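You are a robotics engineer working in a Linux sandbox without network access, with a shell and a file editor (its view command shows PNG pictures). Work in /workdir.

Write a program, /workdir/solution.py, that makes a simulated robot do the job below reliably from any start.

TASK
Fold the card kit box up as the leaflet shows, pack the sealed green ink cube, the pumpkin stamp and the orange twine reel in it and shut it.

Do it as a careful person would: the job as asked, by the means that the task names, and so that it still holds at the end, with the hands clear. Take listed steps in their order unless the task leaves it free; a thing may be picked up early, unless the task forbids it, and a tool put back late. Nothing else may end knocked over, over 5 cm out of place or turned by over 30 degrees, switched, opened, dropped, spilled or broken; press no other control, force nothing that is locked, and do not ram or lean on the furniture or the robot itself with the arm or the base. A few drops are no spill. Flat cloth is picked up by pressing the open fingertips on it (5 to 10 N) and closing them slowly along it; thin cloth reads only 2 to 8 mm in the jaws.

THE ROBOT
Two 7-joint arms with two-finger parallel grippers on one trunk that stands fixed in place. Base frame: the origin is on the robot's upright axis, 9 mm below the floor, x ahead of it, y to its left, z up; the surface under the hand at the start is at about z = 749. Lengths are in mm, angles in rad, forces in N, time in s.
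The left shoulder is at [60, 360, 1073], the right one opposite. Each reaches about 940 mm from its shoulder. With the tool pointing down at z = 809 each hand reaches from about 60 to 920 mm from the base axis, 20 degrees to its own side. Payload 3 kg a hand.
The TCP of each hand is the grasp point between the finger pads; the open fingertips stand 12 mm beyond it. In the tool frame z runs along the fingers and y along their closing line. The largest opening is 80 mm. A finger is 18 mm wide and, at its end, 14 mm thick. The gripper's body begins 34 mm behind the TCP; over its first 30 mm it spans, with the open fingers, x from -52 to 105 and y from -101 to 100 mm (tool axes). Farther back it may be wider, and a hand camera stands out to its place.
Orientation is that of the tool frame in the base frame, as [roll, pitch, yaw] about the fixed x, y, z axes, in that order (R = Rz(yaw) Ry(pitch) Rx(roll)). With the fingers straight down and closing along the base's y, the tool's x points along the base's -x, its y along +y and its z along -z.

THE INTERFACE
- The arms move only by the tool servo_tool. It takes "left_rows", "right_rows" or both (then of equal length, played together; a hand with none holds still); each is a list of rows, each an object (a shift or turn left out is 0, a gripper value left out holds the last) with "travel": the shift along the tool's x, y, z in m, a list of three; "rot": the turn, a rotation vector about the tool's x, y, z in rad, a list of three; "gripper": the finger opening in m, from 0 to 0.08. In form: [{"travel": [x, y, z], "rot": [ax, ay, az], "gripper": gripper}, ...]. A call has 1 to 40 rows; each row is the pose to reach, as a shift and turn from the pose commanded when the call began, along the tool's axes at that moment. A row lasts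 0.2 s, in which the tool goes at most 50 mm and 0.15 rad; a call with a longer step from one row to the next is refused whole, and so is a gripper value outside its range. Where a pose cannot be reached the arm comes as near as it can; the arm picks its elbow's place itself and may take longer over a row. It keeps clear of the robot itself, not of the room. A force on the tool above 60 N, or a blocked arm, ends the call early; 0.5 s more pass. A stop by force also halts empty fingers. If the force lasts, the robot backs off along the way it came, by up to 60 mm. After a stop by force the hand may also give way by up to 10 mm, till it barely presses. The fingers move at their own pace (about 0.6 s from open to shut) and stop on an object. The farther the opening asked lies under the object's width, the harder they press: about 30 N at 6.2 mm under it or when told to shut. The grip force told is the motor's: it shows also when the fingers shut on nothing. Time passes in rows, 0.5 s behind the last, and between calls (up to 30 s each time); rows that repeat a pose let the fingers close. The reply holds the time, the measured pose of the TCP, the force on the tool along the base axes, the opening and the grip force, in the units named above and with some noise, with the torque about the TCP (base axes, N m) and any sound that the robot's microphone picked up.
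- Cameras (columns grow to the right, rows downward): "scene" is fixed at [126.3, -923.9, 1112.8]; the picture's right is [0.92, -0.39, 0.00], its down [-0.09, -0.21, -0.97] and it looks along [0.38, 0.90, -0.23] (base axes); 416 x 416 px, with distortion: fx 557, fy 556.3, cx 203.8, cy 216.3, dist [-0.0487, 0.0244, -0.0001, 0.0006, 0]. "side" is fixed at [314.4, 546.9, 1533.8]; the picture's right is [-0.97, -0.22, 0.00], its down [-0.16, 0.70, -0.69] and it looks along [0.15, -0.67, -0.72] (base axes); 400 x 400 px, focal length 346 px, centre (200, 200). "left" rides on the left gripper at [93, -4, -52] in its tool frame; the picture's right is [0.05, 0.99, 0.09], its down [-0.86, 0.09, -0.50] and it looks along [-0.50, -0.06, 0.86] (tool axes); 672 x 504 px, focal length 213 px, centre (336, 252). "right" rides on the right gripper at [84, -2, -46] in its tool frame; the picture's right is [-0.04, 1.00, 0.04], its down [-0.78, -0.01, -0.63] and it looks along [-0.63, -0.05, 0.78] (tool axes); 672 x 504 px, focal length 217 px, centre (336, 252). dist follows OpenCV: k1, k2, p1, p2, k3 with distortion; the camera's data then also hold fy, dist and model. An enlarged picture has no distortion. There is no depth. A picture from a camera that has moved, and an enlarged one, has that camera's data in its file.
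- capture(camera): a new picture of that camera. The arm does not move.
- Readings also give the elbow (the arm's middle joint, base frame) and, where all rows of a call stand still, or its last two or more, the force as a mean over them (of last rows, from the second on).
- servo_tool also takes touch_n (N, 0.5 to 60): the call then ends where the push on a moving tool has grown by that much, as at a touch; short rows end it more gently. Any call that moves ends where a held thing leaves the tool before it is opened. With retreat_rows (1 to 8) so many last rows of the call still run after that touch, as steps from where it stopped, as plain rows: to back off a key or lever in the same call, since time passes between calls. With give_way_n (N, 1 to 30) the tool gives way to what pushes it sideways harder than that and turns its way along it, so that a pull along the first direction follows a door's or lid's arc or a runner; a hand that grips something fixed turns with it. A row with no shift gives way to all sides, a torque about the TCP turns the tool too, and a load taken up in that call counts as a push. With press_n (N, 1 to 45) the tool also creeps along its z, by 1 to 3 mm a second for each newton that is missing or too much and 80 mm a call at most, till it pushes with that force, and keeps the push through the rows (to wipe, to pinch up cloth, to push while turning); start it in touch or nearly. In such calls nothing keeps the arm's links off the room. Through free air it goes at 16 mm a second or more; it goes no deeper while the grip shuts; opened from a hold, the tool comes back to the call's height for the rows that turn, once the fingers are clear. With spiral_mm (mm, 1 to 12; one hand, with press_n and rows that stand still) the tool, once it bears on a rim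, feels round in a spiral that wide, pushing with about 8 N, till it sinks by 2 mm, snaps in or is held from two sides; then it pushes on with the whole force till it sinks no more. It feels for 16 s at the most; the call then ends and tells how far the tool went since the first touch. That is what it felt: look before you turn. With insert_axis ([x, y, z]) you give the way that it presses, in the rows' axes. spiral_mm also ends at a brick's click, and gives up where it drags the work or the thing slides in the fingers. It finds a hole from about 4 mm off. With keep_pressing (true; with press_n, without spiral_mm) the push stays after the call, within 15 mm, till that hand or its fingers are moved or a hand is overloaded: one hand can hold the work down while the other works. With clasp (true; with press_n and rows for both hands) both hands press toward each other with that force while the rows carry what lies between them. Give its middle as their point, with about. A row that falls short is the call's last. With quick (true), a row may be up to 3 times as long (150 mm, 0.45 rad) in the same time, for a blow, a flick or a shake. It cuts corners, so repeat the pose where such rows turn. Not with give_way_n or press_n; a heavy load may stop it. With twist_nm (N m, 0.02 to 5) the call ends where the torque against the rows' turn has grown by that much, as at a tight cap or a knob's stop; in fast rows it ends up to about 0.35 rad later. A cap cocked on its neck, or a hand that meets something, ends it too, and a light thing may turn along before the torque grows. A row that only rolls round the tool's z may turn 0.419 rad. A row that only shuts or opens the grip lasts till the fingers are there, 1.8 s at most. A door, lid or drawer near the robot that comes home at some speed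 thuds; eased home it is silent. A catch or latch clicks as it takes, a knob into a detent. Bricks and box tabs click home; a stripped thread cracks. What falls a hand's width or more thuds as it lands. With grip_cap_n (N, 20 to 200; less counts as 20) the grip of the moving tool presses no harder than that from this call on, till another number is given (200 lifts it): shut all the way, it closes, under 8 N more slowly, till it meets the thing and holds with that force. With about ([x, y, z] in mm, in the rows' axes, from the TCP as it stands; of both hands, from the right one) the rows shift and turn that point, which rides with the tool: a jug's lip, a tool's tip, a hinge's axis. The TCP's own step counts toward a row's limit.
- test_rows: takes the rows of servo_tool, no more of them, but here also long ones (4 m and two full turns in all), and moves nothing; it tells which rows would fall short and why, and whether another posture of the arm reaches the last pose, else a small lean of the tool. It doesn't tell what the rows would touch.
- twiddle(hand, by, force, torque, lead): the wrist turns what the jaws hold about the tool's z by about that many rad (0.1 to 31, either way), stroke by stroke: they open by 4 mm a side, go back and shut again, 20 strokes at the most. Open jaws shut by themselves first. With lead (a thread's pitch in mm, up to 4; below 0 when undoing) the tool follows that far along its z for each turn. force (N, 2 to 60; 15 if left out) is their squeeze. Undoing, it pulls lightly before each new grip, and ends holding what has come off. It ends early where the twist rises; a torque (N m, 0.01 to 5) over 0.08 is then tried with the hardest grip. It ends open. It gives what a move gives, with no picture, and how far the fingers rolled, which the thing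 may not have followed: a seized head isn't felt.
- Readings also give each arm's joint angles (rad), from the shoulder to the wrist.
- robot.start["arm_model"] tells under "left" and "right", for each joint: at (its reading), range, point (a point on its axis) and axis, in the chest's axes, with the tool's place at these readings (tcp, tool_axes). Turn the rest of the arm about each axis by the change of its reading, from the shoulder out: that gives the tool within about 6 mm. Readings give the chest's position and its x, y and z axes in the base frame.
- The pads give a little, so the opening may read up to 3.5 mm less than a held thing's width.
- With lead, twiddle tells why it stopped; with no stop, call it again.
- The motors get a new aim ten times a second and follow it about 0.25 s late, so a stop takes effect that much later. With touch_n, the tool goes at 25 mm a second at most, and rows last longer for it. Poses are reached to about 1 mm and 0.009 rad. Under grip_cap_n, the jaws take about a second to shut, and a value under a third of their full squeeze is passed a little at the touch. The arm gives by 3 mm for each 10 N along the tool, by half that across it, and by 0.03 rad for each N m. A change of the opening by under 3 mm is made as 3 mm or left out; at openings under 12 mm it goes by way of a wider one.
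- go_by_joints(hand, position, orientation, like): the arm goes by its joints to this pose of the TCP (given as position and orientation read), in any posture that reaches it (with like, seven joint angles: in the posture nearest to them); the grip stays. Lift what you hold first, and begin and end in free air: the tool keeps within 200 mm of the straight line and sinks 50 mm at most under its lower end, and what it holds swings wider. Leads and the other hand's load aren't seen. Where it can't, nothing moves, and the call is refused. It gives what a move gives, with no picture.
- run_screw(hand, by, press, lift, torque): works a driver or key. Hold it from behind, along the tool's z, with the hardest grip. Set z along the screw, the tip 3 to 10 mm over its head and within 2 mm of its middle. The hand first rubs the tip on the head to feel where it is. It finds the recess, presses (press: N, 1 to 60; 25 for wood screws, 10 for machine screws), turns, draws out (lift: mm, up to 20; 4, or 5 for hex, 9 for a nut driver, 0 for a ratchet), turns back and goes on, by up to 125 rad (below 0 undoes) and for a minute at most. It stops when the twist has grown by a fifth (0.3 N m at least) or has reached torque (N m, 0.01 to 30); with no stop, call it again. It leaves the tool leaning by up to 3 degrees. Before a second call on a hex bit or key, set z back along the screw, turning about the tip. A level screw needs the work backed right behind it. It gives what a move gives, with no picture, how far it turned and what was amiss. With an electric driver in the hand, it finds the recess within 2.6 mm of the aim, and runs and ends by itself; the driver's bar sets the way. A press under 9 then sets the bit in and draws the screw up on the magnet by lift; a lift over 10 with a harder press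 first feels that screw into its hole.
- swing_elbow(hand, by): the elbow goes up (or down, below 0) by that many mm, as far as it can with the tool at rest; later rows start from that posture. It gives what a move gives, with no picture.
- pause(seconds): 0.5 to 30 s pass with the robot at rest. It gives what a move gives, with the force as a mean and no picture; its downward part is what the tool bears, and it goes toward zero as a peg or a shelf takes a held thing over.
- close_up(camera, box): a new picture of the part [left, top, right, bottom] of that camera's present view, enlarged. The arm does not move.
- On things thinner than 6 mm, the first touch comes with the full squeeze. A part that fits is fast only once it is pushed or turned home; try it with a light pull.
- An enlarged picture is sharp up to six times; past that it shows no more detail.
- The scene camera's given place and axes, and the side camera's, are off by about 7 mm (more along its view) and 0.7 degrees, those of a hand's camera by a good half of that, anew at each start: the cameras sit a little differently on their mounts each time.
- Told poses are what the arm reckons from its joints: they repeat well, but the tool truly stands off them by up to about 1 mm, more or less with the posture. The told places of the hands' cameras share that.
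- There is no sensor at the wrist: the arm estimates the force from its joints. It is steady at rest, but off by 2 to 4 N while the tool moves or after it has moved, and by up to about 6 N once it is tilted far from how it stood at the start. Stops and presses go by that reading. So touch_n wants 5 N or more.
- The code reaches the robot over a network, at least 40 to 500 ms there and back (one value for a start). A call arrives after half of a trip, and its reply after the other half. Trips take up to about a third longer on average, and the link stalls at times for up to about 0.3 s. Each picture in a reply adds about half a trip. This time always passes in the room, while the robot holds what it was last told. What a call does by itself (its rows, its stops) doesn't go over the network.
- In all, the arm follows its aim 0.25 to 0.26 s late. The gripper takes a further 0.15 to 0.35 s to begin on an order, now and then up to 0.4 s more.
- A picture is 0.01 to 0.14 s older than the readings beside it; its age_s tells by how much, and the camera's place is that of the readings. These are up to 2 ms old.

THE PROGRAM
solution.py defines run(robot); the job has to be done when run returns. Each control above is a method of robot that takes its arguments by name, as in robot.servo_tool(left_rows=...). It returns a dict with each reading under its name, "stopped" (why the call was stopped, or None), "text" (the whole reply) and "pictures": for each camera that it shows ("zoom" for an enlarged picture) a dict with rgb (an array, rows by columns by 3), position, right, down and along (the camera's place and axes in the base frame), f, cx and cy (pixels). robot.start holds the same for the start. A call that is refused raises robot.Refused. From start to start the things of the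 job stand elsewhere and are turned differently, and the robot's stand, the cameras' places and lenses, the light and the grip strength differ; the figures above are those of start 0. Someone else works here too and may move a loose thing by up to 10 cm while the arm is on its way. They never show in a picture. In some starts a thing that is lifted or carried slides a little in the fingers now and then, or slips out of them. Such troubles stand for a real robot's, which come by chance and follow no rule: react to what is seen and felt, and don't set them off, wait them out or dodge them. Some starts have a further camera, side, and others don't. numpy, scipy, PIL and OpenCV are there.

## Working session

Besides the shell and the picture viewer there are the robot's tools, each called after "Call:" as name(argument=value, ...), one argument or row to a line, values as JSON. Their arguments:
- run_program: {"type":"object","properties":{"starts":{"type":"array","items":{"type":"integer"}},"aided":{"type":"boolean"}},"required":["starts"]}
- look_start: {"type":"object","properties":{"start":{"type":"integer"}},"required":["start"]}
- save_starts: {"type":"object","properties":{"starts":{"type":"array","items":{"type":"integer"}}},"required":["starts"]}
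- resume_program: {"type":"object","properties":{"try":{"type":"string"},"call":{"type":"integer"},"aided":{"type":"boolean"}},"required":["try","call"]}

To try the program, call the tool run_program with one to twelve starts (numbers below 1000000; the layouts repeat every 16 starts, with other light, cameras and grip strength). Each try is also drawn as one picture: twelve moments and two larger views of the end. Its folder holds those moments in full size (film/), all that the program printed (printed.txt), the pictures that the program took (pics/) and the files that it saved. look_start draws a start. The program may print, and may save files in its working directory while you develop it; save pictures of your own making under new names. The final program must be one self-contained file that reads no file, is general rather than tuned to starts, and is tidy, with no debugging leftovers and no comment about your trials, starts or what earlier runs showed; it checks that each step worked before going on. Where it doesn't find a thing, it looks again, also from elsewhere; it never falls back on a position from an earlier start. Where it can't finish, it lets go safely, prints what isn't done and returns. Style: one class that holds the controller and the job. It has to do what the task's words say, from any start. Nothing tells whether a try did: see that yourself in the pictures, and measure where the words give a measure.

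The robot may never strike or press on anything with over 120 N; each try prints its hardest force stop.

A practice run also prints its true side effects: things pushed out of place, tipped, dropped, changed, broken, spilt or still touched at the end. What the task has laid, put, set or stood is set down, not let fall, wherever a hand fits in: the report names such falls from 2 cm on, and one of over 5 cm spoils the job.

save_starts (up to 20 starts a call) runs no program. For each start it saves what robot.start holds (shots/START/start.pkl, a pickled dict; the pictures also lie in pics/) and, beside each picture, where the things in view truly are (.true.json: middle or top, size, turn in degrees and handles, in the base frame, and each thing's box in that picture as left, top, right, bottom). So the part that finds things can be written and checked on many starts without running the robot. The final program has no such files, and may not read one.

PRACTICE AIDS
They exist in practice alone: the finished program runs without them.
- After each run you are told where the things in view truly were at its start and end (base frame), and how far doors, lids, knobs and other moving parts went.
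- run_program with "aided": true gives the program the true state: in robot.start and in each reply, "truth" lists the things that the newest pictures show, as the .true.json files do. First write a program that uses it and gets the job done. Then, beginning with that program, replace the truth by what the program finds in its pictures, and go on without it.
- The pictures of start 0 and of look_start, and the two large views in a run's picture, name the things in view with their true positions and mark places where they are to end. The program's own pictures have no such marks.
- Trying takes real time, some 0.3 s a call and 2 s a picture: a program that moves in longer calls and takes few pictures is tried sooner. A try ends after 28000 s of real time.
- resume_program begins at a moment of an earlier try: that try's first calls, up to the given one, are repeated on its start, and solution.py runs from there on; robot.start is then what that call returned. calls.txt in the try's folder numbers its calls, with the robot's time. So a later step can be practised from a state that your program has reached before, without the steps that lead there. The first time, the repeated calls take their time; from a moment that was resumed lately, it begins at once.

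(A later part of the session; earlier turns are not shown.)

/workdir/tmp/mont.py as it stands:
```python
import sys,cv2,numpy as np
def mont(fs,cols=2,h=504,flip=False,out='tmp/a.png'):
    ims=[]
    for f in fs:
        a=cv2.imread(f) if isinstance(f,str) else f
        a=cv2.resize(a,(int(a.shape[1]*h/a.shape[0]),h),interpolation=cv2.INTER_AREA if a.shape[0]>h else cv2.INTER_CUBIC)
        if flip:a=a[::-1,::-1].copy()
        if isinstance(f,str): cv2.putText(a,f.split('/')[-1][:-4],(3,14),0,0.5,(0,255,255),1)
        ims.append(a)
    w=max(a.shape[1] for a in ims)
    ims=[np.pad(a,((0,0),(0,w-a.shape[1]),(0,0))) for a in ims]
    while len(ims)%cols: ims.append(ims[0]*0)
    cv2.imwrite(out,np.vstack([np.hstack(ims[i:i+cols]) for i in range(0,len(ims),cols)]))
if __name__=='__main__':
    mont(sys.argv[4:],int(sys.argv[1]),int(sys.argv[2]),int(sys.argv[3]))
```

```bash
cd /workdir && cat src/2vision.py src/3slide.py
```

```text
    # ------------------------------------------------------------------ seeing

    def snap(self, hand):
        """A hand camera's view as two colour maps: 'warm' (table 0, card 1) and 'green'."""
        picture = self.robot.capture(camera=hand)['pictures'][hand]
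        view = {key: picture[key] for key in ('position', 'f', 'cx', 'cy')}
        view.update(hand=hand, axes=np.c_[picture['right'], picture['down'], picture['along']])
        rgb = cv2.GaussianBlur(picture['rgb'].astype(np.float32), (0, 0), 0.8)
        if hand not in self.white:
            self.white[hand] = self.table_colour(view, rgb)
        red, green, blue = np.log(rgb / self.white[hand] + 4).transpose(2, 0, 1)
        hands = [self.project(view, part) for owner in END for part in self.hand_parts(owner, hand)]
        hidden = cv2.dilate(self.silhouette(hands, red.shape), np.ones((13, 13))) > 0
        shade = cv2.GaussianBlur(np.log(rgb.mean(2) + 8), (0, 0), 0.9)
        maps = dict(warm=2 * (red - blue), green=3 * (green - red),
                    rough=np.hypot(*np.gradient(shade)))
        view.update({key: np.where(hidden, np.nan, image).astype(np.float32)
                     for key, image in maps.items()})
        return view

    def table_colour(self, view, rgb):
        """The bare table's colour, the least warm of the common ones before the robot."""
        x, y = GRID.transpose(2, 0, 1)
        seen = self.from_above(view, rgb)[(abs(x - 580) < 160) & (abs(y - 120) < 400)]
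        seen = seen[np.isfinite(seen).all(1)]
        warmth = np.log((seen[:, 0] + 1) / (seen[:, 2] + 1))
        colour = seen[abs(warmth - np.percentile(warmth, 25)) < 0.05].mean(0)
        return colour / colour.mean()

    def hand_parts(self, hand, seen_by):
        """Convex blocks round the parts of a hand that may hide something."""
        half = self.state[f'{hand}_finger_gap'] / 2
        parts = [prism(rectangle(-22, 22, -102, 102), -100, -34, 8)]
        for k in SIDE:
            tip = prism(rectangle(-9, 9, k * half, k * (half + 15)), -5, 12)
            parts.append(np.vstack([tip, prism(rectangle(-11, 11, k * half, k * (half + 27)),
                                               -34, -22)]))
        if hand != seen_by:
            parts += [prism(rectangle(-52, 50, -50, 50), -300, -55, 4),
                      prism(rectangle(-33, 33, -102, 102), -100, -50, 4),
                      prism(rectangle(20, 110, -28, 28), -85, -30, 4)]
        position, axes = self.measured(hand)
        return [part @ axes.T + position for part in parts]

    def project(self, view, points, mount=None):
        """Pixels of base-frame points, allowing for the camera's true seat; NaN behind it."""
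        mount = self.mount[view['hand']] if mount is None else mount
        local = (points - view['position']) @ view['axes'] - mount[:3]
        local = local - np.cross(np.radians(mount[3:]), local)
        depth = np.where(local[..., 2:] > 10, local[..., 2:], np.nan)
        return local[..., :2] / depth * view['f'] + (view['cx'], view['cy'])

    @staticmethod
    def sample(image, pixels):
        return cv2.remap(image, np.nan_to_num(pixels, nan=-9).astype(np.float32), None,
                         cv2.INTER_LINEAR, borderValue=(np.nan,) * 3)

    def from_above(self, view, image, height=0):
        """An image laid out on GRID, at a height over the table."""
        level = np.full(GRID.shape[:2], self.origin[2] + height)
        return self.sample(image, self.project(view, np.dstack([GRID, level])))

    def plan_view(self, views, key, height=0):
        """The mean of the views' maps from above; NaN where none of them sees."""
        maps = np.array([self.from_above(view, view[key], height) for view in views])
        count = np.isfinite(maps).sum(0)
        return np.nansum(maps, 0) / np.where(count, count, np.nan)

    @staticmethod
    def hull(pixels):
        """Indices of the projected points that make up their convex outline."""
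        ahead = np.flatnonzero(np.isfinite(pixels[:, 0]))
        if len(ahead) < 3:
            return ahead[:0]
        return ahead[cv2.convexHull(pixels[ahead].astype(np.float32), returnPoints=False).ravel()]

    def silhouette(self, solids, size):
        mask = np.zeros(size, np.uint8)
        for pixels in solids:
            corners = pixels[self.hull(pixels)]
            if len(corners):
                cv2.fillConvexPoly(mask, np.round(corners * 8).astype(np.int32), 1, shift=3)
        return mask

    def match(self, solids, likeness, allowed=True):
        """Search the whole table for a flat shape; gives its (x, y, yaw) and a score up to 1."""
        likeness = np.nan_to_num(likeness).astype(np.float32)
        reach = int(np.abs(np.vstack(solids)).max() * 1.15 / CELL) + 6
        padded = np.pad(likeness, reach)
        found = []
        for yaw in range(-180, 180, 4):
            inside = self.silhouette([(s @ rz(yaw).T)[:, 1::-1] / CELL + reach for s in solids],
                                     (2 * reach + 1,) * 2)
            ring = cv2.dilate(inside, np.ones((11, 11))) - inside
            stencil = (inside / inside.sum() - ring / ring.sum()).astype(np.float32)
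            scores = cv2.matchTemplate(padded, stencil, cv2.TM_CCORR) * allowed
            _, score, _, (j, i) = cv2.minMaxLoc(scores)
            found.append((score, (*GRID[i, j], yaw)))
        score, pose = max(found)
        return vec(*pose), score

    def find_edges(self, image, solids, reach):
        """Look across a silhouette's rim for the step from bright to dark in the image.

        Gives the mixes of the solids' points that lie on the rim, the normals there, the
        distances to the step in pixels, and how much of the rim was in view.
        """
        points = np.vstack(solids)
        starts = np.cumsum([0] + [len(pixels) for pixels in solids])
        hulls = [self.hull(pixels) + start for pixels, start in zip(solids, starts)]
        a, b = np.concatenate(hulls), np.concatenate([np.roll(hull, -1) for hull in hulls])
        length = np.linalg.norm(points[b] - points[a], axis=1)
        run = np.arange(2, length.sum(), 4)
        edge = np.searchsorted(np.cumsum(length), run)
        a, b, share = a[edge], b[edge], ((np.cumsum(length)[edge] - run) / length[edge])[:, None]
        spots = share * points[a] + (1 - share) * points[b]
        normals = (points[b] - points[a])[:, ::-1] * (1, -1) / length[edge, None]
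        keep = (abs(spots / image.shape[::-1] - 0.5) < 0.5).all(1)
        if not keep.any():
            return None
        mask = self.silhouette(solids, image.shape).astype(np.float32)
        beyond = spots[keep, None] + normals[keep, None] * vec(1.6, 3, 5)[:, None]
        keep[keep] = self.sample(mask, beyond).max(1) < 0.4
        if not keep.any():
            return None
        offsets = np.arange(-reach - 2, reach + 2.01, 0.25)
        across = self.sample(image, spots[keep, None] + normals[keep, None] * offsets[:, None])
        visible = np.isfinite(across[:, abs(offsets) <= 3]).all(1)
        step, offsets = np.nan_to_num(across[:, :-16] - across[:, 16:]), offsets[8:-8]
        peak = np.argmax(step * (1 - 0.3 * abs(offsets) / reach), 1)
        height = step[np.arange(len(peak)), peak]
        weight = np.maximum(step - 0.6 * height[:, None], 1e-9)
        weight *= abs(offsets - offsets[peak, None]) < 3
        good = visible & (height > 0.3) & (abs(offsets[peak]) < reach - 0.5)
        keep[keep] = good
        distance = (weight @ offsets / weight.sum(1))[good]
        return (a[keep], b[keep], share[keep]), normals[keep], distance, visible.sum()

    def fit(self, draw, start, spread, views, images, reaches=(16, 12, 8, 5, 4, 4)):
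        """Tune the values for which draw(values, view) matches the outlines in the images.

        Gives the values and the share of the visible outline that lies on a true edge.
        """
        values, spread = vec(*start), vec(*spread)
        quality = 0
        for reach in reaches:
            rows, misses, rim = [np.zeros((0, len(values)))], [np.zeros(0)], 0
            for view, image in zip(views, images):
                solids = draw(values, view)
                edges = self.find_edges(image, solids, reach)
                if edges is None:
                    continue
                (a, b, share), normals, distance, visible = edges
                moves = np.array([np.vstack(draw(values + nudge, view)) - np.vstack(solids)
                                  for nudge in 0.01 * np.eye(len(values))]) / 0.01
                rows.append(((share * moves[:, a] + (1 - share) * moves[:, b]) * normals).sum(2).T)
                misses.append(distance)
                rim += visible
            rows, misses = np.nan_to_num(np.vstack(rows)), np.concatenate(misses)
            change = np.zeros(len(values))
            for scale in (reach, reach / 2, reach / 4):
                weighted = rows.T * 0.3 / (1 + ((misses - rows @ change) / scale) ** 2)
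                change = np.linalg.solve(weighted @ rows + np.diag(spread ** -2),
                                         weighted @ misses + (start - values) / spread ** 2)
            values = values + change
            quality = (abs(misses - rows @ change) < 2.5).sum() / max(rim, 20)
        return values, quality

    def box_solids(self, pose=None, folds=None):
        """The panels' points in the base frame, for a pose (x, y, yaw) and fold angles."""
        x, y, yaw = (*self.origin[:2], self.yaw) if pose is None else pose
        folds = {**self.folds, **(folds or {})}
        frames = {None: (rz(yaw), vec(x, y, self.origin[2]))}
        solids = []
        for name, (parent, hinge, (u, v), points) in PANELS.items():
            axes, shift = frames[parent]
            turned = axes @ (rx(u * folds[name]) if u else ry(v * folds[name]))
            frames[name] = turned, shift + (axes - turned) @ vec(*hinge, CARD / 2)
            solids.append(points @ turned.T + frames[name][1])
        return solids

    def calibrate(self, views):
        """Find the flat blank and, from views all round it, how the cameras truly sit."""
        def draw(values, view):
            mount = values[3:9] if view['hand'] == LEFT else values[9:]
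            return [self.project(view, solid, mount) for solid in self.box_solids(values[:3])]

        start = np.r_[self.origin[:2], self.yaw, self.mount[LEFT], self.mount[RIGHT]]
        values, quality = self.fit(draw, start, [20, 20, 5] + [3, 3, 3, 0.4, 0.4, 0.4] * 2, views,
                                   [np.clip(view['warm'], 0, 1) for view in views])
        if quality > 0.7:
            self.origin[:2], self.yaw = values[:2], values[2]
            self.mount = {LEFT: values[3:9], RIGHT: values[9:]}
        return quality

    def overlap(self, views, pose=None, folds=None):
        """How many more card pixels than others the box would cover in the views."""
        solids = self.box_solids(pose, folds)
        total = 0
        for view in views:
            warm = view['warm'][::2, ::2]
            mask = self.silhouette([self.project(view, solid) / 2 for solid in solids], warm.shape)
            total += np.nansum(np.clip(warm[mask > 0], 0.3, 0.9) - 0.6) / 0.3
        return total

    def locate(self, expected=None, hands=(LEFT, RIGHT)):
        """Look where the box is, and measure the folds for which an expected angle is given."""
        def draw(values, view):
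            solids = self.box_solids(values[:3], dict(zip(loose, values[3:])))
            return [self.project(view, solid) for solid in solids]

        def refine(pose, folds):
            values, quality = self.fit(draw, np.r_[pose, [folds[name] for name in loose]],
                                       [15, 15, 5] + [4] * len(loose), views,
                                       [np.clip(view['warm'], 0, 1) for view in views])
            return values[:3], dict(zip(loose, values[3:])), quality

        expected = expected or {}
        self.folds.update(expected)
        loose = [name for name in PANELS
                 if name in expected or self.folds[name] and name not in self.locked]
        views = [self.snap(hand) for hand in hands]
        for strides in ((), (48, 48, 24, 24, 24, 12, 12, 12, 6, 6)):
            pose = vec(*self.origin[:2], self.yaw)
            for stride in strides:
                steps = (np.argwhere(np.ones((3, 3, 3))) - 1) * stride * (1, 1, 0.3)
                pose = max(pose + steps, key=lambda near: self.overlap(views, near))
            pose, folds, quality = refine(pose, self.folds)
            for name in expected:
                other = max(({**folds, name: angle} for angle in range(0, 111, 10)),
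                            key=lambda option: self.overlap(views, pose, option))
                if self.overlap(views, pose, other) > self.overlap(views, pose, folds) + 60:
                    pose, folds, quality = refine(pose, other)
            if quality > 0.65:
                self.origin[:2], self.yaw = pose[:2], wrap(pose[2])
                self.folds.update(folds)
                return
        raise RuntimeError('the box does not look as it should')

    def search_blank(self, views):
        """Look for the flat blank all over the table."""
        likeness = np.clip(1.5 - 2.5 * abs(self.plan_view(views, 'warm') - 1), 0, 1)
        pose, score = self.match([panel[3] for panel in PANELS.values()], likeness)
        if score > 0.6:
            self.origin[:2], self.yaw = pose[:2], pose[2]
        return score > 0.6

    def search_tray(self, views):
        """Look for the cream tray round the greenest spot, which is the ink cube."""
        green = cv2.blur(np.nan_to_num(self.plan_view(views, 'green', 20)), (7, 7))
        cube = GRID[np.unravel_index(green.argmax(), green.shape)]
        likeness = np.clip(1.6 - 5 * abs(self.plan_view(views, 'warm', 6) - 0.45), 0, 1)
        pose, score = self.match([TRAY], likeness, np.linalg.norm(GRID - cube, axis=2) < 130)
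        if score > 0.35:
            self.tray = pose
        return score > 0.35

    def map_table(self, views):
        """Distance maps to the tray, to tall things (leaflet, wall) and to the table's rim."""
        def cover(solids, margin):
            cells = [(solid[:, :2] - GRID[0, 0])[:, ::-1] / CELL for solid in solids]
            return distance(self.silhouette(cells, GRID.shape[:2]) > 0) <= margin

        def distance(taken):
            return cv2.distanceTransform((~taken).astype(np.uint8), cv2.DIST_L2, 5) * CELL

        tray = [TRAY @ rz(self.tray[2]).T + self.tray]
        rough = np.fmax.reduce([self.from_above(view, view['rough']) for view in views]) > 0.024
        rough &= ~cover(self.box_solids(), 16) & ~cover(tray, 40)
        _, labels, stats, _ = cv2.connectedComponentsWithStats(rough.astype(np.uint8))
        rough &= stats[labels, cv2.CC_STAT_AREA] > 15
        near = GRID[..., 0] < 460
        beyond = np.logical_or.accumulate((rough & near)[::-1])[::-1].astype(np.uint8)
        beyond = cv2.morphologyEx(beyond, cv2.MORPH_CLOSE, np.ones((1, 75))) > 0
        self.clearance = {'tray': distance(cover(tray, 0)), 'tall': distance(rough & ~near),
                          'rim': distance(beyond)}

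    def room(self, kind, spots):
        """Clearance at spots on the table that are given as complex numbers x + iy."""
        cells = np.round((np.stack([spots.real, spots.imag], -1) - GRID[0, 0]) / CELL).astype(int)
        cells = np.clip(cells, 0, np.subtract(GRID.shape[:2], 1))
        return self.clearance[kind][cells[..., 0], cells[..., 1]]

    # ------------------------------------------------------------------ laying out the blank

    def shoulder(self, hand):
        return complex(*self.arm_model[hand]['point'][0][:2])

    def centroid(self):
        return complex(*self.origin[:2]) + CENTROID * np.exp(1j * np.radians(self.yaw))

    def work_place(self):
        """The spot for the box's floor that leaves both hands room and lies in their reach."""
        spots = np.add.outer(np.arange(470, 561, 2), 1j * np.arange(90, 331, 2)).reshape(-1, 1)
        front = np.linspace(-80, 80, 9) - (52j if self.locked else 152j)
        far, near = 100 + 1j * np.arange(-120, 310, 20), -100 + 1j * np.arange(-60, 220, 20)
        lack = sum(weight * np.maximum(need - self.room(kind, spots + rim).min(1), 0)
                   for kind, rim, need, weight in (('tray', front, 40, 5), ('tall', far, 92, 4),
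                                                   ('rim', near, 45, 2)))
        spots = spots.ravel()
        farthest = spots + (128j if self.locked else 20j)
        lack += 3 * np.maximum(abs(farthest - self.shoulder(RIGHT)) - 810, 0)
        return spots[np.argmin(lack + abs(spots.real - 525) + 0.2 * abs(spots.imag - 130))]

    @staticmethod
    def slid(push, length):
        """The shift of the blank's origin (in its own frame) and its turn (rad) under a push."""
        direction, lever = np.exp(1j * np.radians(push[2])), push[4] or 1e-6
        turn = length * lever / (GYRATION ** 2 + lever ** 2)
        pole = CENTROID + 1j * direction * GYRATION ** 2 / lever
        return pole * (1 - np.exp(1j * turn)), turn

    @staticmethod
    def misplacement(spot, yaw, goal):
        """How far a pose of the blank is from the work place, counted in mm."""
        return np.sqrt((spot - goal).real ** 2 + (0.6 * ((spot - goal).imag - 5)) ** 2
                       + (130 * wrap(yaw, 2 * np.pi)) ** 2)

    def plan_pushes(self, goal):
        """A beam search for few pushes that bring the blank to the goal; gives (push, length)s."""
        corners = np.vstack([panel[3] for panel in PANELS.values()])[:, :2]
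        rim = np.unique(prism(corners[self.hull(corners)], 0, 0, 2) @ (1, 1j, 0))
        lengths = np.round(np.cumsum(np.linspace(3, 12, 40)))
        spot, yaw = np.array([complex(*self.origin[:2])]), np.radians([self.yaw])
        needs = {kind: min(12, self.room(kind, spot + rim * np.exp(1j * yaw)).min() - 2)
                 for kind in ('tray', 'tall')}
        beam, finished = [(0, 0, spot[0], yaw[0], [])], []
        for slack in (0, 6, 8, 8, 8, 8):
            _, cost, spot, yaw = (np.array([node[i] for node in beam])[:, None] for i in range(4))
            best = {}
            for push in PUSHES:
                shift, turn = self.slid(push, lengths)
                spots, yaws = spot + shift * np.exp(1j * yaw), yaw + turn
                turned = np.exp(1j * yaws)
                outline = spots[..., None] + rim * turned[..., None]
                middle = spots + CENTROID * turned
                hand = spots + turned * (complex(*push[:2]) - 18 * np.exp(1j * np.radians(push[2])))
                across = 1j * turned * np.exp(1j * np.radians(push[2]))
                free = ((abs(turn) < 1.25) & (abs(abs(hand - self.shoulder(LEFT)) - 515) < 250 - slack)
                        & (self.room('rim', middle) > 100) & (middle.real > 400)
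                        & (self.room('tall', hand) > 102 + slack) & (hand.imag < 615 - slack))
                for kind, need in needs.items():
                    free &= self.room(kind, outline).min(2) >= need
                for finger in (hand + k * across * (push[3] / 2 + 7) for k in SIDE):
                    free &= (self.room('tray', finger) > 20 + slack) & (self.room('rim', finger) > 0)
                miss = self.misplacement(spots, yaws, goal)
                spent = cost + 3 + lengths / 100 + np.maximum(hand.imag[:, :1] - 530, 0) / 10
                guide = spent + 0.5 * miss + 0.5 * abs(middle - CENTROID - goal)
                for i, j in np.argwhere(np.logical_and.accumulate(free, 1)):
                    size = 6 if miss[i, j] < 40 else 25
                    key = tuple(np.round(vec(spots[i, j].real, spots[i, j].imag,
                                             130 * yaws[i, j]) / size)), size
                    if key not in best or guide[i, j] < best[key][0]:
                        best[key] = (guide[i, j], spent[i, j], spots[i, j], yaws[i, j],
                                     beam[i][4] + [(push, lengths[j])], miss[i, j])
            beam = sorted(best.values(), key=lambda node: node[0])[:200]
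            finished += [(node[1] + max(node[5], 3), node[4]) for node in beam]
            if not beam or beam[0][5] < 4:
                break
        if not finished:
            raise RuntimeError('there is no room to slide the blank')
        return min(finished, key=lambda plan: plan[0])[1]

    def azimuth(self, hand):
        """Where a hand's camera points, counted on through the range that its wrist can turn."""
        x, y, _ = self.aim[hand][1][:, 0]
        middle = 200 - 80 * END[hand]
        return middle + wrap(np.degrees(np.arctan2(y, x)) - middle)

    def hover(self, hand, spot, height, azimuth, gap=None):
        """Bring an upright hand over a base-frame spot, turning it the way its wrist allows."""
        x, y, z = self.aim[hand][0]
        halfway = (vec(x, y, z - self.origin[2] - 12, self.azimuth(hand))
                   + (spot.real, spot.imag, height, azimuth)) / 2
        self.go(hand, self.over(*halfway, gap),
                self.over(spot.real, spot.imag, height, azimuth, gap), speed=240)

    def survey(self):
        """Find the blank and the tray from high up, and map the free part of the table."""
        for x, y in ((400, 230), (520, 300), (600, 160)):
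            for hand in END:
                self.travel(hand, self.over(x, y * END[hand], 340, 180), roll=0)
            views = [self.snap(hand) for hand in END]
            if self.search_blank(views) and self.search_tray(views):
                break
        else:
            raise RuntimeError('the blank and the tray were not both found')
        self.hover(RIGHT, 400 - 350j, 280, 270)
        close = []
        for height, azimuth in ((200, 180), (150, 250), (110, 90)):
            self.hover(LEFT, self.centroid(), height, azimuth)
            close.append(self.snap(LEFT))
        spot = self.centroid()
        self.hover(LEFT, spot, 45, 90, 30)
        if not self.go(LEFT, self.over(spot.real, spot.imag, -40, 90), speed=15, touch_n=7):
            raise RuntimeError('the table was not felt')
        self.go(LEFT, self.shifted(LEFT, dz=-2), speed=8)
        self.origin[2] = self.measured(LEFT)[0][2] - 12 - CARD
        self.hover(LEFT, spot, 130, 90, 80)
        if self.calibrate(close + views) < 0.7:
            raise RuntimeError('the views of the blank do not agree')
        self.search_tray(views)
        self.map_table(views)
        self.locate(hands=[LEFT])
        if abs(self.centroid() - spot) > 40:
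            raise RuntimeError('the blank moved while the table was felt')

    def push_blank(self, push, length):
        """Push the blank's rim with two fingertips that glide just over the table."""
        def point(along, height, back=0):
            shift, turn = self.slid(push, along)
            spot = complex(*push[:2]) - (8.75 + back) * np.exp(1j * np.radians(push[2]))
            spot = shift + spot * np.exp(1j * turn)
            return at((spot.real, spot.imag, height), facing(azimuth + np.degrees(turn)), push[3])

        azimuth = push[2]
        radial = complex(*self.in_base(point(length / 2, 0))[0][:2]) - self.shoulder(LEFT)
        easy = np.degrees(np.angle(radial) - self.slid(push, length / 2)[1]) + 135 - self.yaw
        azimuth = easy + wrap(azimuth - easy, 180)
        start = complex(*self.in_base(point(0, 0, 7))[0][:2])
        self.hover(LEFT, start, 50, azimuth + self.yaw, push[3])
        self.go(LEFT, point(0, 8, 7))
        height = max(self.feel(LEFT, point(0, 0, 7)), -1) + 1.3
        if height > 3.3:
            self.go(LEFT, point(0, 45, 7))
            return
        self.go(LEFT, point(0, height, 7), point(0, height, 4), speed=25)
        height -= np.clip(self.pose(LEFT, measured=True)[0][2] - 12 - height, -1, 1)
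        way = np.linspace(0, length, 2 + int(length / 24))
        if self.go(LEFT, *(point(along, height) for along in way), speed=25, touch_n=15):
            length = min(range(int(length)), key=lambda along:
                         np.linalg.norm(point(along, height)[0] - self.pose(LEFT)[0]))
        self.go(LEFT, point(length, height + 3, 5), point(length, 45, 5), speed=100)
        shift, turn = self.slid(push, length)
        self.origin += rz(self.yaw) @ (shift.real, shift.imag, 0)
        self.yaw += np.degrees(turn)

    def lay_out(self):
        """Slide the blank to the work place and calibrate both hand cameras on it."""
        self.survey()
        goal = self.work_place()
        for _ in range(16):
            if self.misplacement(complex(*self.origin[:2]), np.radians(self.yaw), goal) < 9:
                break
            self.push_blank(*self.plan_pushes(goal)[0])
            self.hover(LEFT, self.centroid(), 150, np.clip(self.azimuth(LEFT), 40, 230), 80)
            self.aim[LEFT] = self.measured(LEFT)
            if abs(self.state['left_joint angles'][4]) > 0.8:
                self.travel(LEFT, self.shifted(LEFT), roll=0)
            self.locate(hands=[LEFT])
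        else:
            raise RuntimeError('the blank did not come to its work place')
        views = []
        for hand, v, height, azimuth in ((LEFT, 50, 120, 180), (LEFT, 50, 170, 20),
                                         (LEFT, 235, 150, 90), (RIGHT, 0, 170, 180),
                                         (RIGHT, -10, 110, 360), (RIGHT, -40, 120, 270)):
            spot = complex(*self.origin[:2]) + 1j * v
            self.hover(hand, spot, height, azimuth, 80)
            views.append(self.snap(hand))
        if self.calibrate(views) < 0.7:
            raise RuntimeError('the views of the blank do not agree')
        self.stand_by()
```

```bash
cd /workdir && cat src/4fold.py; cat src/harness.py; cat mk; cat tmp/t23.py tmp/off.py
```

```text
    # ------------------------------------------------------------------ folding

    def hold_floor(self, hand, newtons, v=40):
        """Pin the blank to the table, v from its floor's middle toward the hand's own end."""
        axes = outward(hand, 12)
        self.go(hand, at((0, v * END[hand], 70), axes, 60))
        self.press(hand, at((0, v * END[hand], CARD + 1.8), axes), newtons)

    def hold_wall(self, newtons, lean=18):
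        """Pin the box to the table with the right hand on top of its front wall."""
        axes = outward(RIGHT, lean)
        self.go(RIGHT, at((0, -68, 75), axes, 70, x=-3))
        self.press(RIGHT, at((0, -68, 44.5), axes, x=-2.5), newtons)

    @staticmethod
    def arc(point, centre, radius, lift, angles):
        return [point(centre + radius * cos(a), lift + radius * sin(a)) for a in angles]

    def pry(self, hand, point, length, angle, newtons=16):
        """Lift a panel that lies at a low angle by a pad's friction on its edge.

        point(w, z) puts the pad's lower corner w from the crease.  A short lift leaves the edge
        higher on the pad for the full one, after which the pad ends low before the raised edge.
        Gives how far the crease gave way to the push.
        """
        self.go(hand, point(length + 7, 60), speed=240)
        away = point(length + 8, 0)[0] - point(length + 7, 0)[0]
        rise, give = max(-0.3 * away @ self.inward(hand), 0), 0
        for sink in (0.3, 1, 1.7) if angle < 15 else ():
            self.go(hand, point(length + 7, 8))
            height = self.feel(hand, point(length + 7, 0)) - sink
            if height > 2.6:
                raise RuntimeError('a finger came down on the card')
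            self.go(hand, point(length + 7, height), point(length + 4, height), speed=15)
            unloaded, depth, lack = self.force(hand), 0, newtons
            while lack > 2 and depth < 12:
                depth += min(5, lack / 2)
                seat = point(length - depth, height - rise * min(depth, 8))
                self.go(hand, seat, speed=15)
                lack = newtons - (self.force(hand) - unloaded) @ away
            give = max(7 - depth, -5)
            self.go(hand, point(length - depth - 1, 9), point(length + give + 2, 9),
                    point(length + give + 2, height + sink), seat, speed=14)
            self.go(hand, *(point(give + (length - 7) * cos(a), length * sin(a))
                            for a in (12, 24, 36, 48)), speed=24, rest=1)
            loaded = self.force(hand)
            self.go(hand, point(length + 3, 20), speed=60)
            if (loaded - self.force(hand)) @ away > newtons / 4:
                break
        self.go(hand, point(length + 5, 12), point(length + 5, 5), speed=60)
        return give

    def fold_side(self, k):
        """Fold a side up: the near one with the right hand, the far one with the left."""
        def point(w, z, gap=74):
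            return at((k * (76.5 + w), 45 * END[hand], z), ry(4.5 * k) @ outward(hand, 0), gap,
                      y=gap / 2)

        hand, holder = (LEFT, RIGHT)[::k]
        name = f'{SIDE[k]} side'
        self.hold_floor(holder, 38)
        give = self.pry(hand, point, 41.5, self.folds[name])
        self.go(hand, *self.arc(point, give, 37, -3, (20, 32, 45, 60)), point(give + 3.5, 29, 50),
                point(give - 12, 27, 50), speed=40, rest=8)
        self.go(hand, point(26, 32, 50), point(28, 70, 50))
        self.release(holder, self.shifted(holder, dz=80))
        self.stand_by({name: 57})
        self.require(name, 45)

    def fold_ears(self, hand):
        """Fold in the two ears at a hand's own end of the box."""
        def point(u, v, z, tilt=0):
            return at((k * u, END[hand] * v, z), ry(-tilt * (k > 0)) @ outward(hand, 10), 0)

        holder, end = (RIGHT, 'back') if hand == LEFT else (LEFT, 'front')
        names = {k: f'{SIDE[k]} {end} ear' for k in SIDE}
        self.hold_floor(holder, 28)
        for k, name in names.items():
            if self.folds[name] < 45:
                outside = 103 + 40 * cos(self.folds[f'{SIDE[k]} side'])
                self.go(hand, point(outside, 92, 75, 12), point(outside, 92, 22, 12), speed=240)
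                self.go(hand, point(95, 100, 22, 6), point(70, 97, 25), point(52, 80, 30),
                        point(49, 63.5, 30), speed=80, rest=8)
                self.go(hand, point(40, 100, 35), point(40, 105, 75))
        self.release(holder, self.shifted(holder, dz=80))
        self.stand_by(dict.fromkeys(names.values(), 59))
        for name in names.values():
            self.require(name, 45)

    def straddle_far_side(self):
        """Pin the floor down with one left finger, the other one outside the far side."""
        axes = ry(-6) @ outward(LEFT, 20)
        self.go(LEFT, at((10, 30, 65), axes, 80, x=8.75, y=-54))
        self.press(LEFT, at((10, 30, CARD), axes, x=8.75, y=-54), 32)

    def pull_far_side(self):
        """Close the left fingers round the one on the floor till the far side stands upright."""
        position, axes = self.pose(LEFT)
        self.go(LEFT, *((position + axes @ (0, gap / 2 - 40, 0), axes, gap)
                        for gap in range(76, 55, -4)), speed=8, rest=2)

    def crease_front_wall(self):
        """Pry the front's rim up, pinch it and lead the front wall upright without a pull."""
        def point(w, z, lean=5, gap=60):
            return at((-25, -107.5 - w, z), facing(180, 270, lean), gap, y=-gap / 2)

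        def held(angle, lean, gap=0):
            return at((-25, -66.5 - 40 * cos(angle), 1.5 + 40 * sin(angle)),
                      facing(180, 270, lean), gap, z=reach)

        slopes = np.cumsum([self.folds[name] for name in ('front wall', 'wall top', 'inner wall')])
        rim = sin(slopes) @ (41, 7, 42)
        low, reach = np.clip(rim - 22, 5, 30), 42
        self.travel(RIGHT, point(56, 90))
        if rim < 12:
            self.pry(RIGHT, point, 49.5, 0, 11)
        self.go(RIGHT, point(53, low), speed=100)
        unloaded = self.force(RIGHT)
        self.go(RIGHT, point(42, max(low, 11)), point(35, max(low, 21)),
                point(27, 29, 10), point(19, 32, 16),
                *(point(13, 30, 20, gap) for gap in (60, 50, 40, 30, 20, 10)), speed=40)
        self.go(RIGHT, held(2, 20), rest=3, grip_cap_n=20)
        if self.gap(RIGHT) < 1.2:
            raise RuntimeError('the front wall is not between the fingers')
        for angle, lean in ((22, 20), (42, 20), (60, 17), (78, 14), (93, 12), (74, 14), (58, 17)):
            self.go(RIGHT, held(angle, lean), speed=40, rest=10 * (angle > 90))
            pull = (unloaded - self.force(RIGHT)) @ (0, -cos(angle), sin(angle))
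            reach = np.clip(reach - 0.45 * pull, 28, 48)
        self.go(RIGHT, held(56, 17), held(56, 17, 40), speed=10, rest=2)
        self.go(RIGHT, self.shifted(RIGHT, 0, -15, 40, 80))

    def roll_inner_wall(self):
        """One right finger holds the near side while the other rolls the wall over the ears.

        On its way it irons the wall's top flat, so that both of the top's creases get bent.
        """
        def point(u, d, z, turn=0, tilt=24, lean=16):
            axes = rz(turn) @ ry(-tilt) @ outward(RIGHT, lean)
            position = at((0, d - 66.5, z), axes, y=-40)[0]
            position[0] = at((u, 0, 0), axes, y=40)[0][0]
            return position, axes, 80

        self.go(RIGHT, point(-114, -90, 100), point(-114, -90, 54), speed=150)
        self.go(RIGHT, point(-114, -72, 54), point(-114, -34, 57, -10), point(-114, -13, 57, -17),
                speed=60)
        self.go(RIGHT, point(-79, -11, 57, -17), point(-78.5, 0, 56, -12), speed=50)
        self.go(RIGHT, point(-78.5, 7, 52, -9, 22, 15), point(-78, 12, 45, -6, 18, 11),
                point(-78, 15, 37, -4, 14, 8), speed=25, rest=5)
        self.go(RIGHT, point(-78, 26, 38, 0, 11, 6), point(-78, 42, 36, 0, 8, 4), speed=30)

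    def lock_inner_wall(self):
        """Straddle the rolled wall, squeeze it flat and push it down till both tabs click."""
        def inner(d, z, turn=90, tilt=0, gap=80):
            return at((2, d - 66.5, z), rz(turn) @ ry(tilt) @ facing(270), gap, y=-gap / 2)

        def astride(z, gap):
            return at((2, -63, z), facing(360), gap)

        self.clicks = 0
        self.hold_floor(LEFT, 22, 160)
        self.go(RIGHT, inner(42, 36, 0, 10), inner(37, 35, 45, 11), inner(30, 34, 90, 9))
        self.go(RIGHT, *(inner(30, 34, gap=gap) for gap in range(80, 31, -4)), rest=2)
        self.go(RIGHT, inner(26, 10, gap=28), speed=30)
        self.release(LEFT, self.shifted(LEFT, dz=80))
        self.origin += rz(self.yaw) @ (0, 8.5, 0)
        for high, low, grip in ((10, -7, 20), (14, -9, 28), (14, -11, 36)):
            self.go(RIGHT, self.shifted(RIGHT, gap=28), astride(high, 28), speed=30)
            self.go(RIGHT, astride(high, 0), rest=4, grip_cap_n=200)
            self.go(RIGHT, astride(low, 0), speed=12, grip_cap_n=grip)
            self.go(RIGHT, (*self.pose(RIGHT, measured=True), 0), speed=60)
            if self.clicks >= 2:
                break
        self.go(RIGHT, self.shifted(RIGHT, gap=80), rest=3)
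        self.go(RIGHT, astride(70, 80))
        if self.clicks < 2:
            raise RuntimeError('the tabs did not click into their slots')

    def fold_front(self):
        """Fold the front wall up, roll the inner wall over the ears and lock it."""
        self.straddle_far_side()
        if self.folds['front wall'] < 38:
            self.crease_front_wall()
        self.pull_far_side()
        self.folds.update({'far side': 88, 'far front ear': 80, 'near side': 56})
        self.locate({'front wall': 43, 'wall top': 22}, hands=[RIGHT])
        self.require('front wall', 30)
        self.roll_inner_wall()
        self.release(LEFT, self.shifted(LEFT, 10, 10, 70))
        self.lock_inner_wall()
        locked = {'front wall': 90, 'wall top': 80, 'inner wall': 99, 'far side': 88,
                  'near side': 88, 'far front ear': 90, 'near front ear': 90}
        self.folds.update(locked)
        self.stand_by({'front wall': 90, 'far side': 88, 'near side': 88})
        for name in ('front wall', 'far side', 'near side'):
            self.require(name, 78)
        self.locked = locked
        self.folds.update(locked)

    def carry_box(self):
        """If the box is off its work place, slide it there by its front wall."""
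        def astride(z, gap):
            return at((0, -63, z), facing(360), gap)

        goal = self.work_place()
        if self.misplacement(complex(*self.origin[:2]), np.radians(self.yaw), goal) < 9:
            return
        self.go(RIGHT, astride(70, 40), astride(22, 40))
        self.go(RIGHT, astride(22, 0), rest=3, grip_cap_n=20)
        if self.gap(RIGHT) < 6:
            raise RuntimeError('the front wall is not between the fingers')
        self.origin[:2], self.yaw = (goal.real, goal.imag), 0
        self.go(RIGHT, self.shifted(RIGHT, dz=1), astride(23, 0), astride(22, 0), speed=100)
        self.go(RIGHT, astride(22, 40), rest=3)
        self.go(RIGHT, astride(70, 40))
        self.stand_by()

    def tuck_back_ears(self):
        """Bend the back ears far over, so that they rest square and clear of the back wall."""
        def point(angle):
            return at((k * (75 - 44 * sin(angle)), 63.5 + 44 * cos(angle) + 9 * sin(angle), 24),
                      axes)

        axes = outward(LEFT, 10)
        self.carry_box()
        self.hold_wall(28)
        for k in SIDE:
            self.go(LEFT, at((70 * k, 115, 70), axes, 0), at((70 * k, 115, 24), axes))
            self.go(LEFT, *map(point, (70, 90, 110, 130, 145)), speed=60, rest=5)
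            self.go(LEFT, point(110), point(80), at((30 * k, 95, 70), axes))
        self.release(RIGHT)
        self.stand_by({'far back ear': 88, 'near back ear': 88})
        for k in SIDE:
            self.require(f'{SIDE[k]} back ear', 72)

    def crease_back_wall(self):
        """Pry the lid's flap up as a handle, and lead the back wall upright and down again."""
        def point(w, z, gap=74, lean=None):
            if lean is None:
                lean = 4.5 if w > 39 else min(4.5, 5.3 - 0.82 * z)
            return at((0, 230.5 + w, z), facing(180, 90, lean), gap, y=gap / 2)

        def held(angle, gap=0):
            return at((0, give + 66 + 164.5 * cos(angle), 20.5 + 164.5 * sin(angle)), facing(180),
                      gap)

        self.hold_wall(36)
        self.travel(LEFT, point(42, 90), roll=-0.75)
        give = self.pry(LEFT, point, 33.5, self.folds['flap'])
        self.go(LEFT, *self.arc(point, give, 30, -3, (15, 30, 45, 60)), point(give + 2, 22),
                speed=40)
        self.go(LEFT, *(point(give + 2, 22, *step) for step in
                        ((60, -11), (45, -8), (30, -5), (20, -2), (10, 0))), speed=60, rest=1)
        self.go(LEFT, held(0), rest=3, grip_cap_n=20)
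        if self.gap(LEFT) < 1.2:
            raise RuntimeError('the flap is not between the fingers')
        self.go(LEFT, *map(held, range(10, 91, 10)), speed=150)
        self.go(LEFT, *map(held, range(80, 9, -10)), speed=150)
        self.go(LEFT, held(1.5), held(1.5, 40), speed=40, rest=3)
        self.go(LEFT, at((0, 245, 70), facing(180), 50))
        self.release(RIGHT)
        self.stand_by({'back wall': 7, 'flap': 37})
        self.require('flap', 18)

    def fold_flap(self):
        """Bend the flap right over, so that it rests square to the lid."""
        def point(w, z):
            return at((0, 230.5 + w, z), outward(LEFT, 10), 50, x=-8.75)

        self.go(LEFT, point(40, 70), point(40, 9), speed=240)
        self.go(LEFT, point(22, 14), point(3, 21),
                *self.arc(point, 0, 21, 1, (105, 125, 145, 160, 175)), speed=40, rest=5)
        self.go(LEFT, point(-10, 22), point(23, 35), point(30, 70))

    def fold_wing(self, k):
        """Bend a wing only square: it springs half back and later holds the lid by friction."""
        def point(w, z):
            lean = np.clip(max((z - 20) * 0.5, (18 - w) * 0.8), 0, 15)
            return at((k * (73.5 + w), 204, z), ry(4.5 * k) @ outward(LEFT, lean), 74, y=37 * k)

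        give = self.pry(LEFT, point, 31.5, self.folds[f'{SIDE[k]} wing'])
        self.go(LEFT, *self.arc(point, give, 28, -3, (15, 30, 45, 60)), point(give + 3, 21),
                point(give - 2, 21), speed=40, rest=2)
        self.go(LEFT, point(28, 28), point(28, 70))

    def fold_lid_rims(self):
        """Fold the flap and the wings in while the right hand pins the lid to the table."""
        axes = outward(RIGHT, 18)
        self.travel(LEFT, self.shifted(LEFT), roll=-0.5)
        self.go(RIGHT, at((0, 128, 75), axes, 60, x=8.75))
        self.press(RIGHT, at((0, 128, CARD), axes, x=8.75), 40)
        if self.folds['flap'] < 75:
            self.fold_flap()
        for k in SIDE:
            if self.folds[f'{SIDE[k]} wing'] < 32:
                self.fold_wing(k)
        self.go(LEFT, at((0, 240, 100), outward(LEFT, 5)))
        self.release(RIGHT, self.shifted(RIGHT, 0, -10, 90))
        self.stand_by({'back wall': 9, 'flap': 92, 'far wing': 44, 'near wing': 44}, (-70, 150))
        self.require('flap', 75)
        for k in SIDE:
            self.require(f'{SIDE[k]} wing', 32)

    @staticmethod
    def on_lid(wall, lid, d, lean):
        """The left fingertips on the lid's outside, d from its crease, at the given folds."""
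        slope = wall + lid
        off = 1.5 + max(0, 17.5 * sin(slope + lean - 180))
        return at((0, 66 + 41 * cos(wall) + d * cos(slope) + off * sin(slope),
                   1.5 + 41 * sin(wall) + d * sin(slope) - off * cos(slope)),
                  outward(LEFT, lean), 70, x=-8.75)

    def raise_lid(self):
        """Push the lid up from behind till the back wall stands, and let it rest open."""
        def point(angle, radius, lean):
            return at((0, 66 + radius * cos(angle), 1.5 + radius * sin(angle)),
                      outward(LEFT, lean), 70, x=-8.75)

        self.hold_wall(34)
        self.travel(LEFT, point(20, 196, 15), roll=-0.2)
        self.go(LEFT, point(2, 180, 15))
        self.go(LEFT, point(2, 166, 15), point(8, 162, 20), point(20, 160, 28), speed=60)
        self.go(LEFT, *(self.on_lid(*step) for step in (
            (22, 18, 105, 40), (40, 30, 80, 42), (60, 35, 55, 40), (80, 35, 40, 35),
            (97, 30, 35, 30))), speed=80, rest=8)
        self.go(LEFT, self.on_lid(60, 25, 45, 40), self.on_lid(30, 20, 70, 42),
                at((0, 200, 90), outward(LEFT, 25)))
        self.release(RIGHT)
        self.folds['lid'] = 18
        self.stand_by({'back wall': 45})
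        self.require('back wall', 30)



# ---- development harness
import sys,json,pickle,base64,traceback,time
np.set_printoptions(precision=1,suppress=True,linewidth=250)
SH={'right side':'Rs','left side':'Ls','right front ear':'Rfe','left front ear':'Lfe','right back ear':'Rbe','left back ear':'Lbe','front wall':'fw','wall top':'wt','inner wall':'iw','back wall':'bw','lid':'lid','right lid wing':'Rw','left lid wing':'Lw','lid flap':'fl'}
MINE={k:k.replace('right','far').replace('left','near').replace('lid ','') for k in SH}
class Done(BaseException): pass
class Proxy:
    def __init__(s,r): s.r=r; s.start=r.start; s.Refused=r.Refused; s.n=0; s.T={}; s.last={}; s.f=open('log.txt','w'); s.st={}; s.el=0; s.see(r.start)
    def see(s,r):
        for t in r.get('truth') or []: s.T[t['name']]=t
        s.fresh={t['name'] for t in r.get('truth') or []}
    def out(s,o): s.f.write(' '.join(o.replace('[ ','[').split()).replace(' ]',']')+'\n'); s.f.flush()
    def ang(s):
        o=[]
        for k,n in SH.items():
            t=s.T.get('card kit box '+k)
            if t and abs(t['now']-s.last.get(n,0))>1.5: o.append(f"{n}={t['now']:.0f}"); s.last[n]=t['now']
        for k in('card kit box','sealed green ink cube','pumpkin stamp','orange twine reel','kit goods tray','kit box leaflet'):
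            t=s.T.get(k)
            if t:
                b=np.r_[t['centre'],t['yaw'],t['tilt']]
                if abs(b-s.last.get(k,0)).max()>1.5: o.append(k.split()[-1]+str(b.astype(int))); s.last[k]=b
        return '| '+' '.join(o)
    def __getattr__(s,name):
        def call(**k):
            st=[f for f in traceback.extract_stack()[:-1] if hasattr(KitBoxJob,f.name) and f.name not in('go','move','play','run','attempt','snap')]
            tag=f'{st[-1].name}:{st[-1].lineno}' if st else '-'
            try: r=getattr(s.r,name)(**k)
            except s.Refused as e: s.out(f'! refused {tag} {e}'); raise
            s.n+=1; s.see(r); j=s.job
            if name=='capture':
                s.st[s.n]=dict(state={a:b for a,b in j.state.items() if a.startswith(('left_','right_'))},job=j.dump(),T=dict(s.T),tag=tag,cam=k['camera'],pos=list(r['pictures'][k['camera']]['position'])); return r
            old=j.state; j.state=r; o=f'{s.n} {tag}'
            for h in END:
                if h+'_rows' in k or k.get('hand')==h: o+=f" {h[0]}{j.pose(h,1)[0]} F{np.round(j.force(h)).astype(int)} g{j.gap(h)} w{r[h+'_joint angles'][4]:.1f}"
                elif np.linalg.norm(j.force(h))>8: o+=f" H{np.linalg.norm(j.force(h)):.0f}"
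            j.state=old; s.el=max(s.el,r['left_elbow'][1])
            s.out(o+' '+s.ang())
            for l in r['text'].split('\n'):
                if not l.startswith(('stops so','t:','left_','right_','chest','left joints','right joints','truth')) and 'was asked' not in l: s.out('! '+l[:170])
            return r
        return call
class Dev(KitBoxJob):
    def dump(s): return base64.b64encode(pickle.dumps({k:v for k,v in s.__dict__.items() if k not in('robot','state','saved')})).decode()
    def check(s,tag):
        T=s.robot.T; t=T.get('card kit box'); o=f'~ {tag} q{s.q:.2f}'
        o+=f" err{vec(*s.origin[:2],s.yaw)-(*t['centre'][:2],t['yaw'])}"+'?'*('card kit box' not in s.robot.fresh) if t else f' at{s.origin} {s.yaw:.1f}'
        for k,n in SH.items():
            t=T.get('card kit box '+k); a=s.folds[MINE[k]]
            if t and abs(a-t['now'])>5: o+=f" {n}={a:.0f}/{t['now']:.0f}"+'?'*(t['name'] not in s.robot.fresh)
            elif not t and a and MINE[k] not in s.locked: o+=f' {n}={a:.0f}'
        s.robot.out(o)
    def fit(s,*a,**k): r=super().fit(*a,**k); s.q=r[1]; return r
    def locate(s,*a,**k):
        try: super().locate(*a,**k)
        finally: s.check('locate')
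    def calibrate(s,v): q=super().calibrate(v); s.check(f'calib z{s.origin[2]:.1f} {s.mount[LEFT]} {s.mount[RIGHT]}'); return q
    def plan_pushes(s,g): p=super().plan_pushes(g); s.robot.out(f'~ plan {g} {[(a[0],a[1],a[4],int(b)) for a,b in p]}'); return p
    def search_goods(s,v):
        g=super().search_goods(v)
        for n,x in g.items():
            t=[t for k,t in s.robot.T.items() if k.endswith(n)]
            s.robot.out(f"~ {n} {x-np.r_[t[0]['centre'][:2],t[0]['yaw'],t[0]['size'][:2],t[0]['foot_top_z'][1]-s.origin[2]] if t else x}")
        return g
    def steps(s): return super().steps()[FIRST:]
    def attempt(s,pn,step,*a):
        i=[x[2:] for x in KitBoxJob.steps(s)].index((step,*a)); s.saved[i]=(s.robot.n,s.dump(),dict(s.robot.T))
        s.robot.out(f"# {i} {step.__name__}{a} call {s.robot.n} t{s.state['t']:.0f} elbow{s.robot.el:.0f}"); s.robot.el=0
        if i>LAST: raise Done
        s.fails=0; return super().attempt(pn,step,*a)
def run(robot):
    global print
    p=Proxy(robot); p.job=j=Dev(p); j.saved={}; real=print
    def print(x):
        p.out('! '+x); real(x); j.fails+=1
        if j.fails>FAILS:
            for c in('scene','left','right'): p.capture(camera=c)
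            raise Done
    if RESUME: p.n=RESUME[0]; j.__dict__.update(pickle.loads(base64.b64decode(RESUME[1]))); p.T={**RESUME[2],**p.T}
    try: j.run()
    except Done: pass
    finally: p.out(f"# end t{j.state['t']:.0f} elbow{p.el:.0f}"); json.dump(dict(steps=j.saved,pics=p.st),open('states.json','w'))
#!/usr/bin/env python3
"""mk final | mk [last=N] [fails=N] [from=RUN_startS:STEP]"""
import sys,glob,json,subprocess
a=dict(x.partition('=')[::2] for x in sys.argv[1:])
s=''.join(open(f).read() for f in sorted(glob.glob('/workdir/src/[0-8]*.py')))
if 'final' not in a:
    res,first=None,0
    if 'from' in a:
        r,first=a['from'].split(':'); res=json.load(open(f'/workdir/runs/{r}/states.json'))['steps'][first]; print('resume',r,'call',res[0])
    s+=open('/workdir/src/harness.py').read()+f"FIRST,LAST,FAILS={first},{a.get('last',99)},{a.get('fails',1)}\nRESUME={res!r}\n"
open('/workdir/solution.py','w').write(s); compile(s,'s','exec')
subprocess.run('python3 /workdir/tmp/dry.py 2>&1 | tail -14',shell=True)
from off import *
ims=[]
for r in ('077_start25','077_start28','077_start31'):
    d='/workdir/runs/'+r; P=load(d); n=json.load(open(d+'/states.json'))['steps']['13'][0]
    j=jobat(P,n-1); v=j.snap(RIGHT); rgb=j.pics[RIGHT]['rgb']
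    px=j.project(v,j.box_solids()[0]); x0,y0=np.maximum(px.min(0)-30,0).astype(int); x1,y1=(px.max(0)+30).astype(int)
    c=lambda a:a[y0:y1,x0:x1]
    ims+=[c(rgb[:,:,::-1]).copy(),cv2.applyColorMap(np.clip(np.nan_to_num(c(v['warm']))*64,0,255).astype('u1'),cv2.COLORMAP_TURBO)]
    o=r
    for k in ('sealed green ink cube','pumpkin stamp','orange twine reel'):
        t=j.T[k]; pts=np.array([[t['centre'][0]+a,t['centre'][1]+b,t['foot_top_z'][1]] for a in range(-12,13,3) for b in range(-12,13,3)])[None]
        o+=f" {k[-4:]} w{np.nanpercentile(j.sample(v['warm'],j.project(v,pts)),[10,50,90])} g{np.nanpercentile(j.sample(v['green'],j.project(v,pts)),[10,90])}"
    print(o)
mont(ims,6,200,out='/workdir/tmp/a.png')
"""offline use of the vision code on saved pictures"""
import sys,pickle,time; sys.path.insert(0,'/workdir/tmp'); from ld import *
from mont import mont
exec(''.join(open(f).read() for f in sorted(glob.glob('/workdir/src/[0-8]*.py'))))
np.set_printoptions(precision=2,suppress=True,linewidth=200)
class FR:
    def __init__(s): s.start=pickle.load(open('/workdir/shots/1/start.pkl','rb'))
    def capture(s,camera): return {'pictures':{camera:s.p}}
def mkjob(): return KitBoxJob(FR())
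def view(j,f,S=None):
    h='left' if 'left' in f else 'right'; j.robot.p=p=pic(f)
    if S is not None:
        def err(z):
            R=Rotation.from_euler('xyz',z['st'][h+'_orientation']).as_matrix(); return np.linalg.norm(z['st'][h+'_position']+R@[88,0,-48]-p['position'])+.01*abs(z['n']-int(f.split('/')[-1][:3]))
        j.state=dict(j.state,**min(S.values(),key=err)['st'])
    v=j.snap(h); v['rgb']=p['rgb']; return v
def overlay(j,v,solids):
    m=j.silhouette([j.project(v,s) for s in solids],v['warm'].shape); im=np.clip(v['rgb']/j.white[v['hand']]*1.2,0,255).astype('u1')
    im[np.isnan(v['warm'])]//=np.array([2,2,1],'u1'); im[m>cv2.erode(m,None)]=(0,255,0); return im[:,:,::-1].copy()
import base64
def load(d):
    """list of (call, entry, picture file) of a run"""
    S=json.load(open(d+'/states.json'))['pics']; fs=sorted(glob.glob(d+'/pics/*[th].png'))[2:]; ks=[k for k in sorted(S,key=int) if S[k]['cam'] in END]
    assert len(fs)==len(ks),(len(fs),len(ks))
    return {int(k):(S[k],f) for k,f in zip(ks,fs)}
def jobat(P,n,cls=None):
    """job as it was at capture n; its captures replay the saved pictures from there"""
    j=(cls or KitBoxJob)(FR()); e=P[n][0]; j.__dict__.update(pickle.loads(base64.b64decode(e['job']))); j.state=dict(j.state,**e['state']); j.T=P.get(n+1,P[n])[0]['T']
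    pics={P[k][0]['cam']:pic(P[k][1]) for k in(n+1,n) if k in P}; j.pics=pics
    j.robot.capture=lambda camera:{'pictures':{camera:pics[camera]}}
    return j
def show(j): return [overlay(j,dict(j.snap(h),rgb=j.pics[h]['rgb']),j.box_solids()) for h in END if h in j.pics]
```

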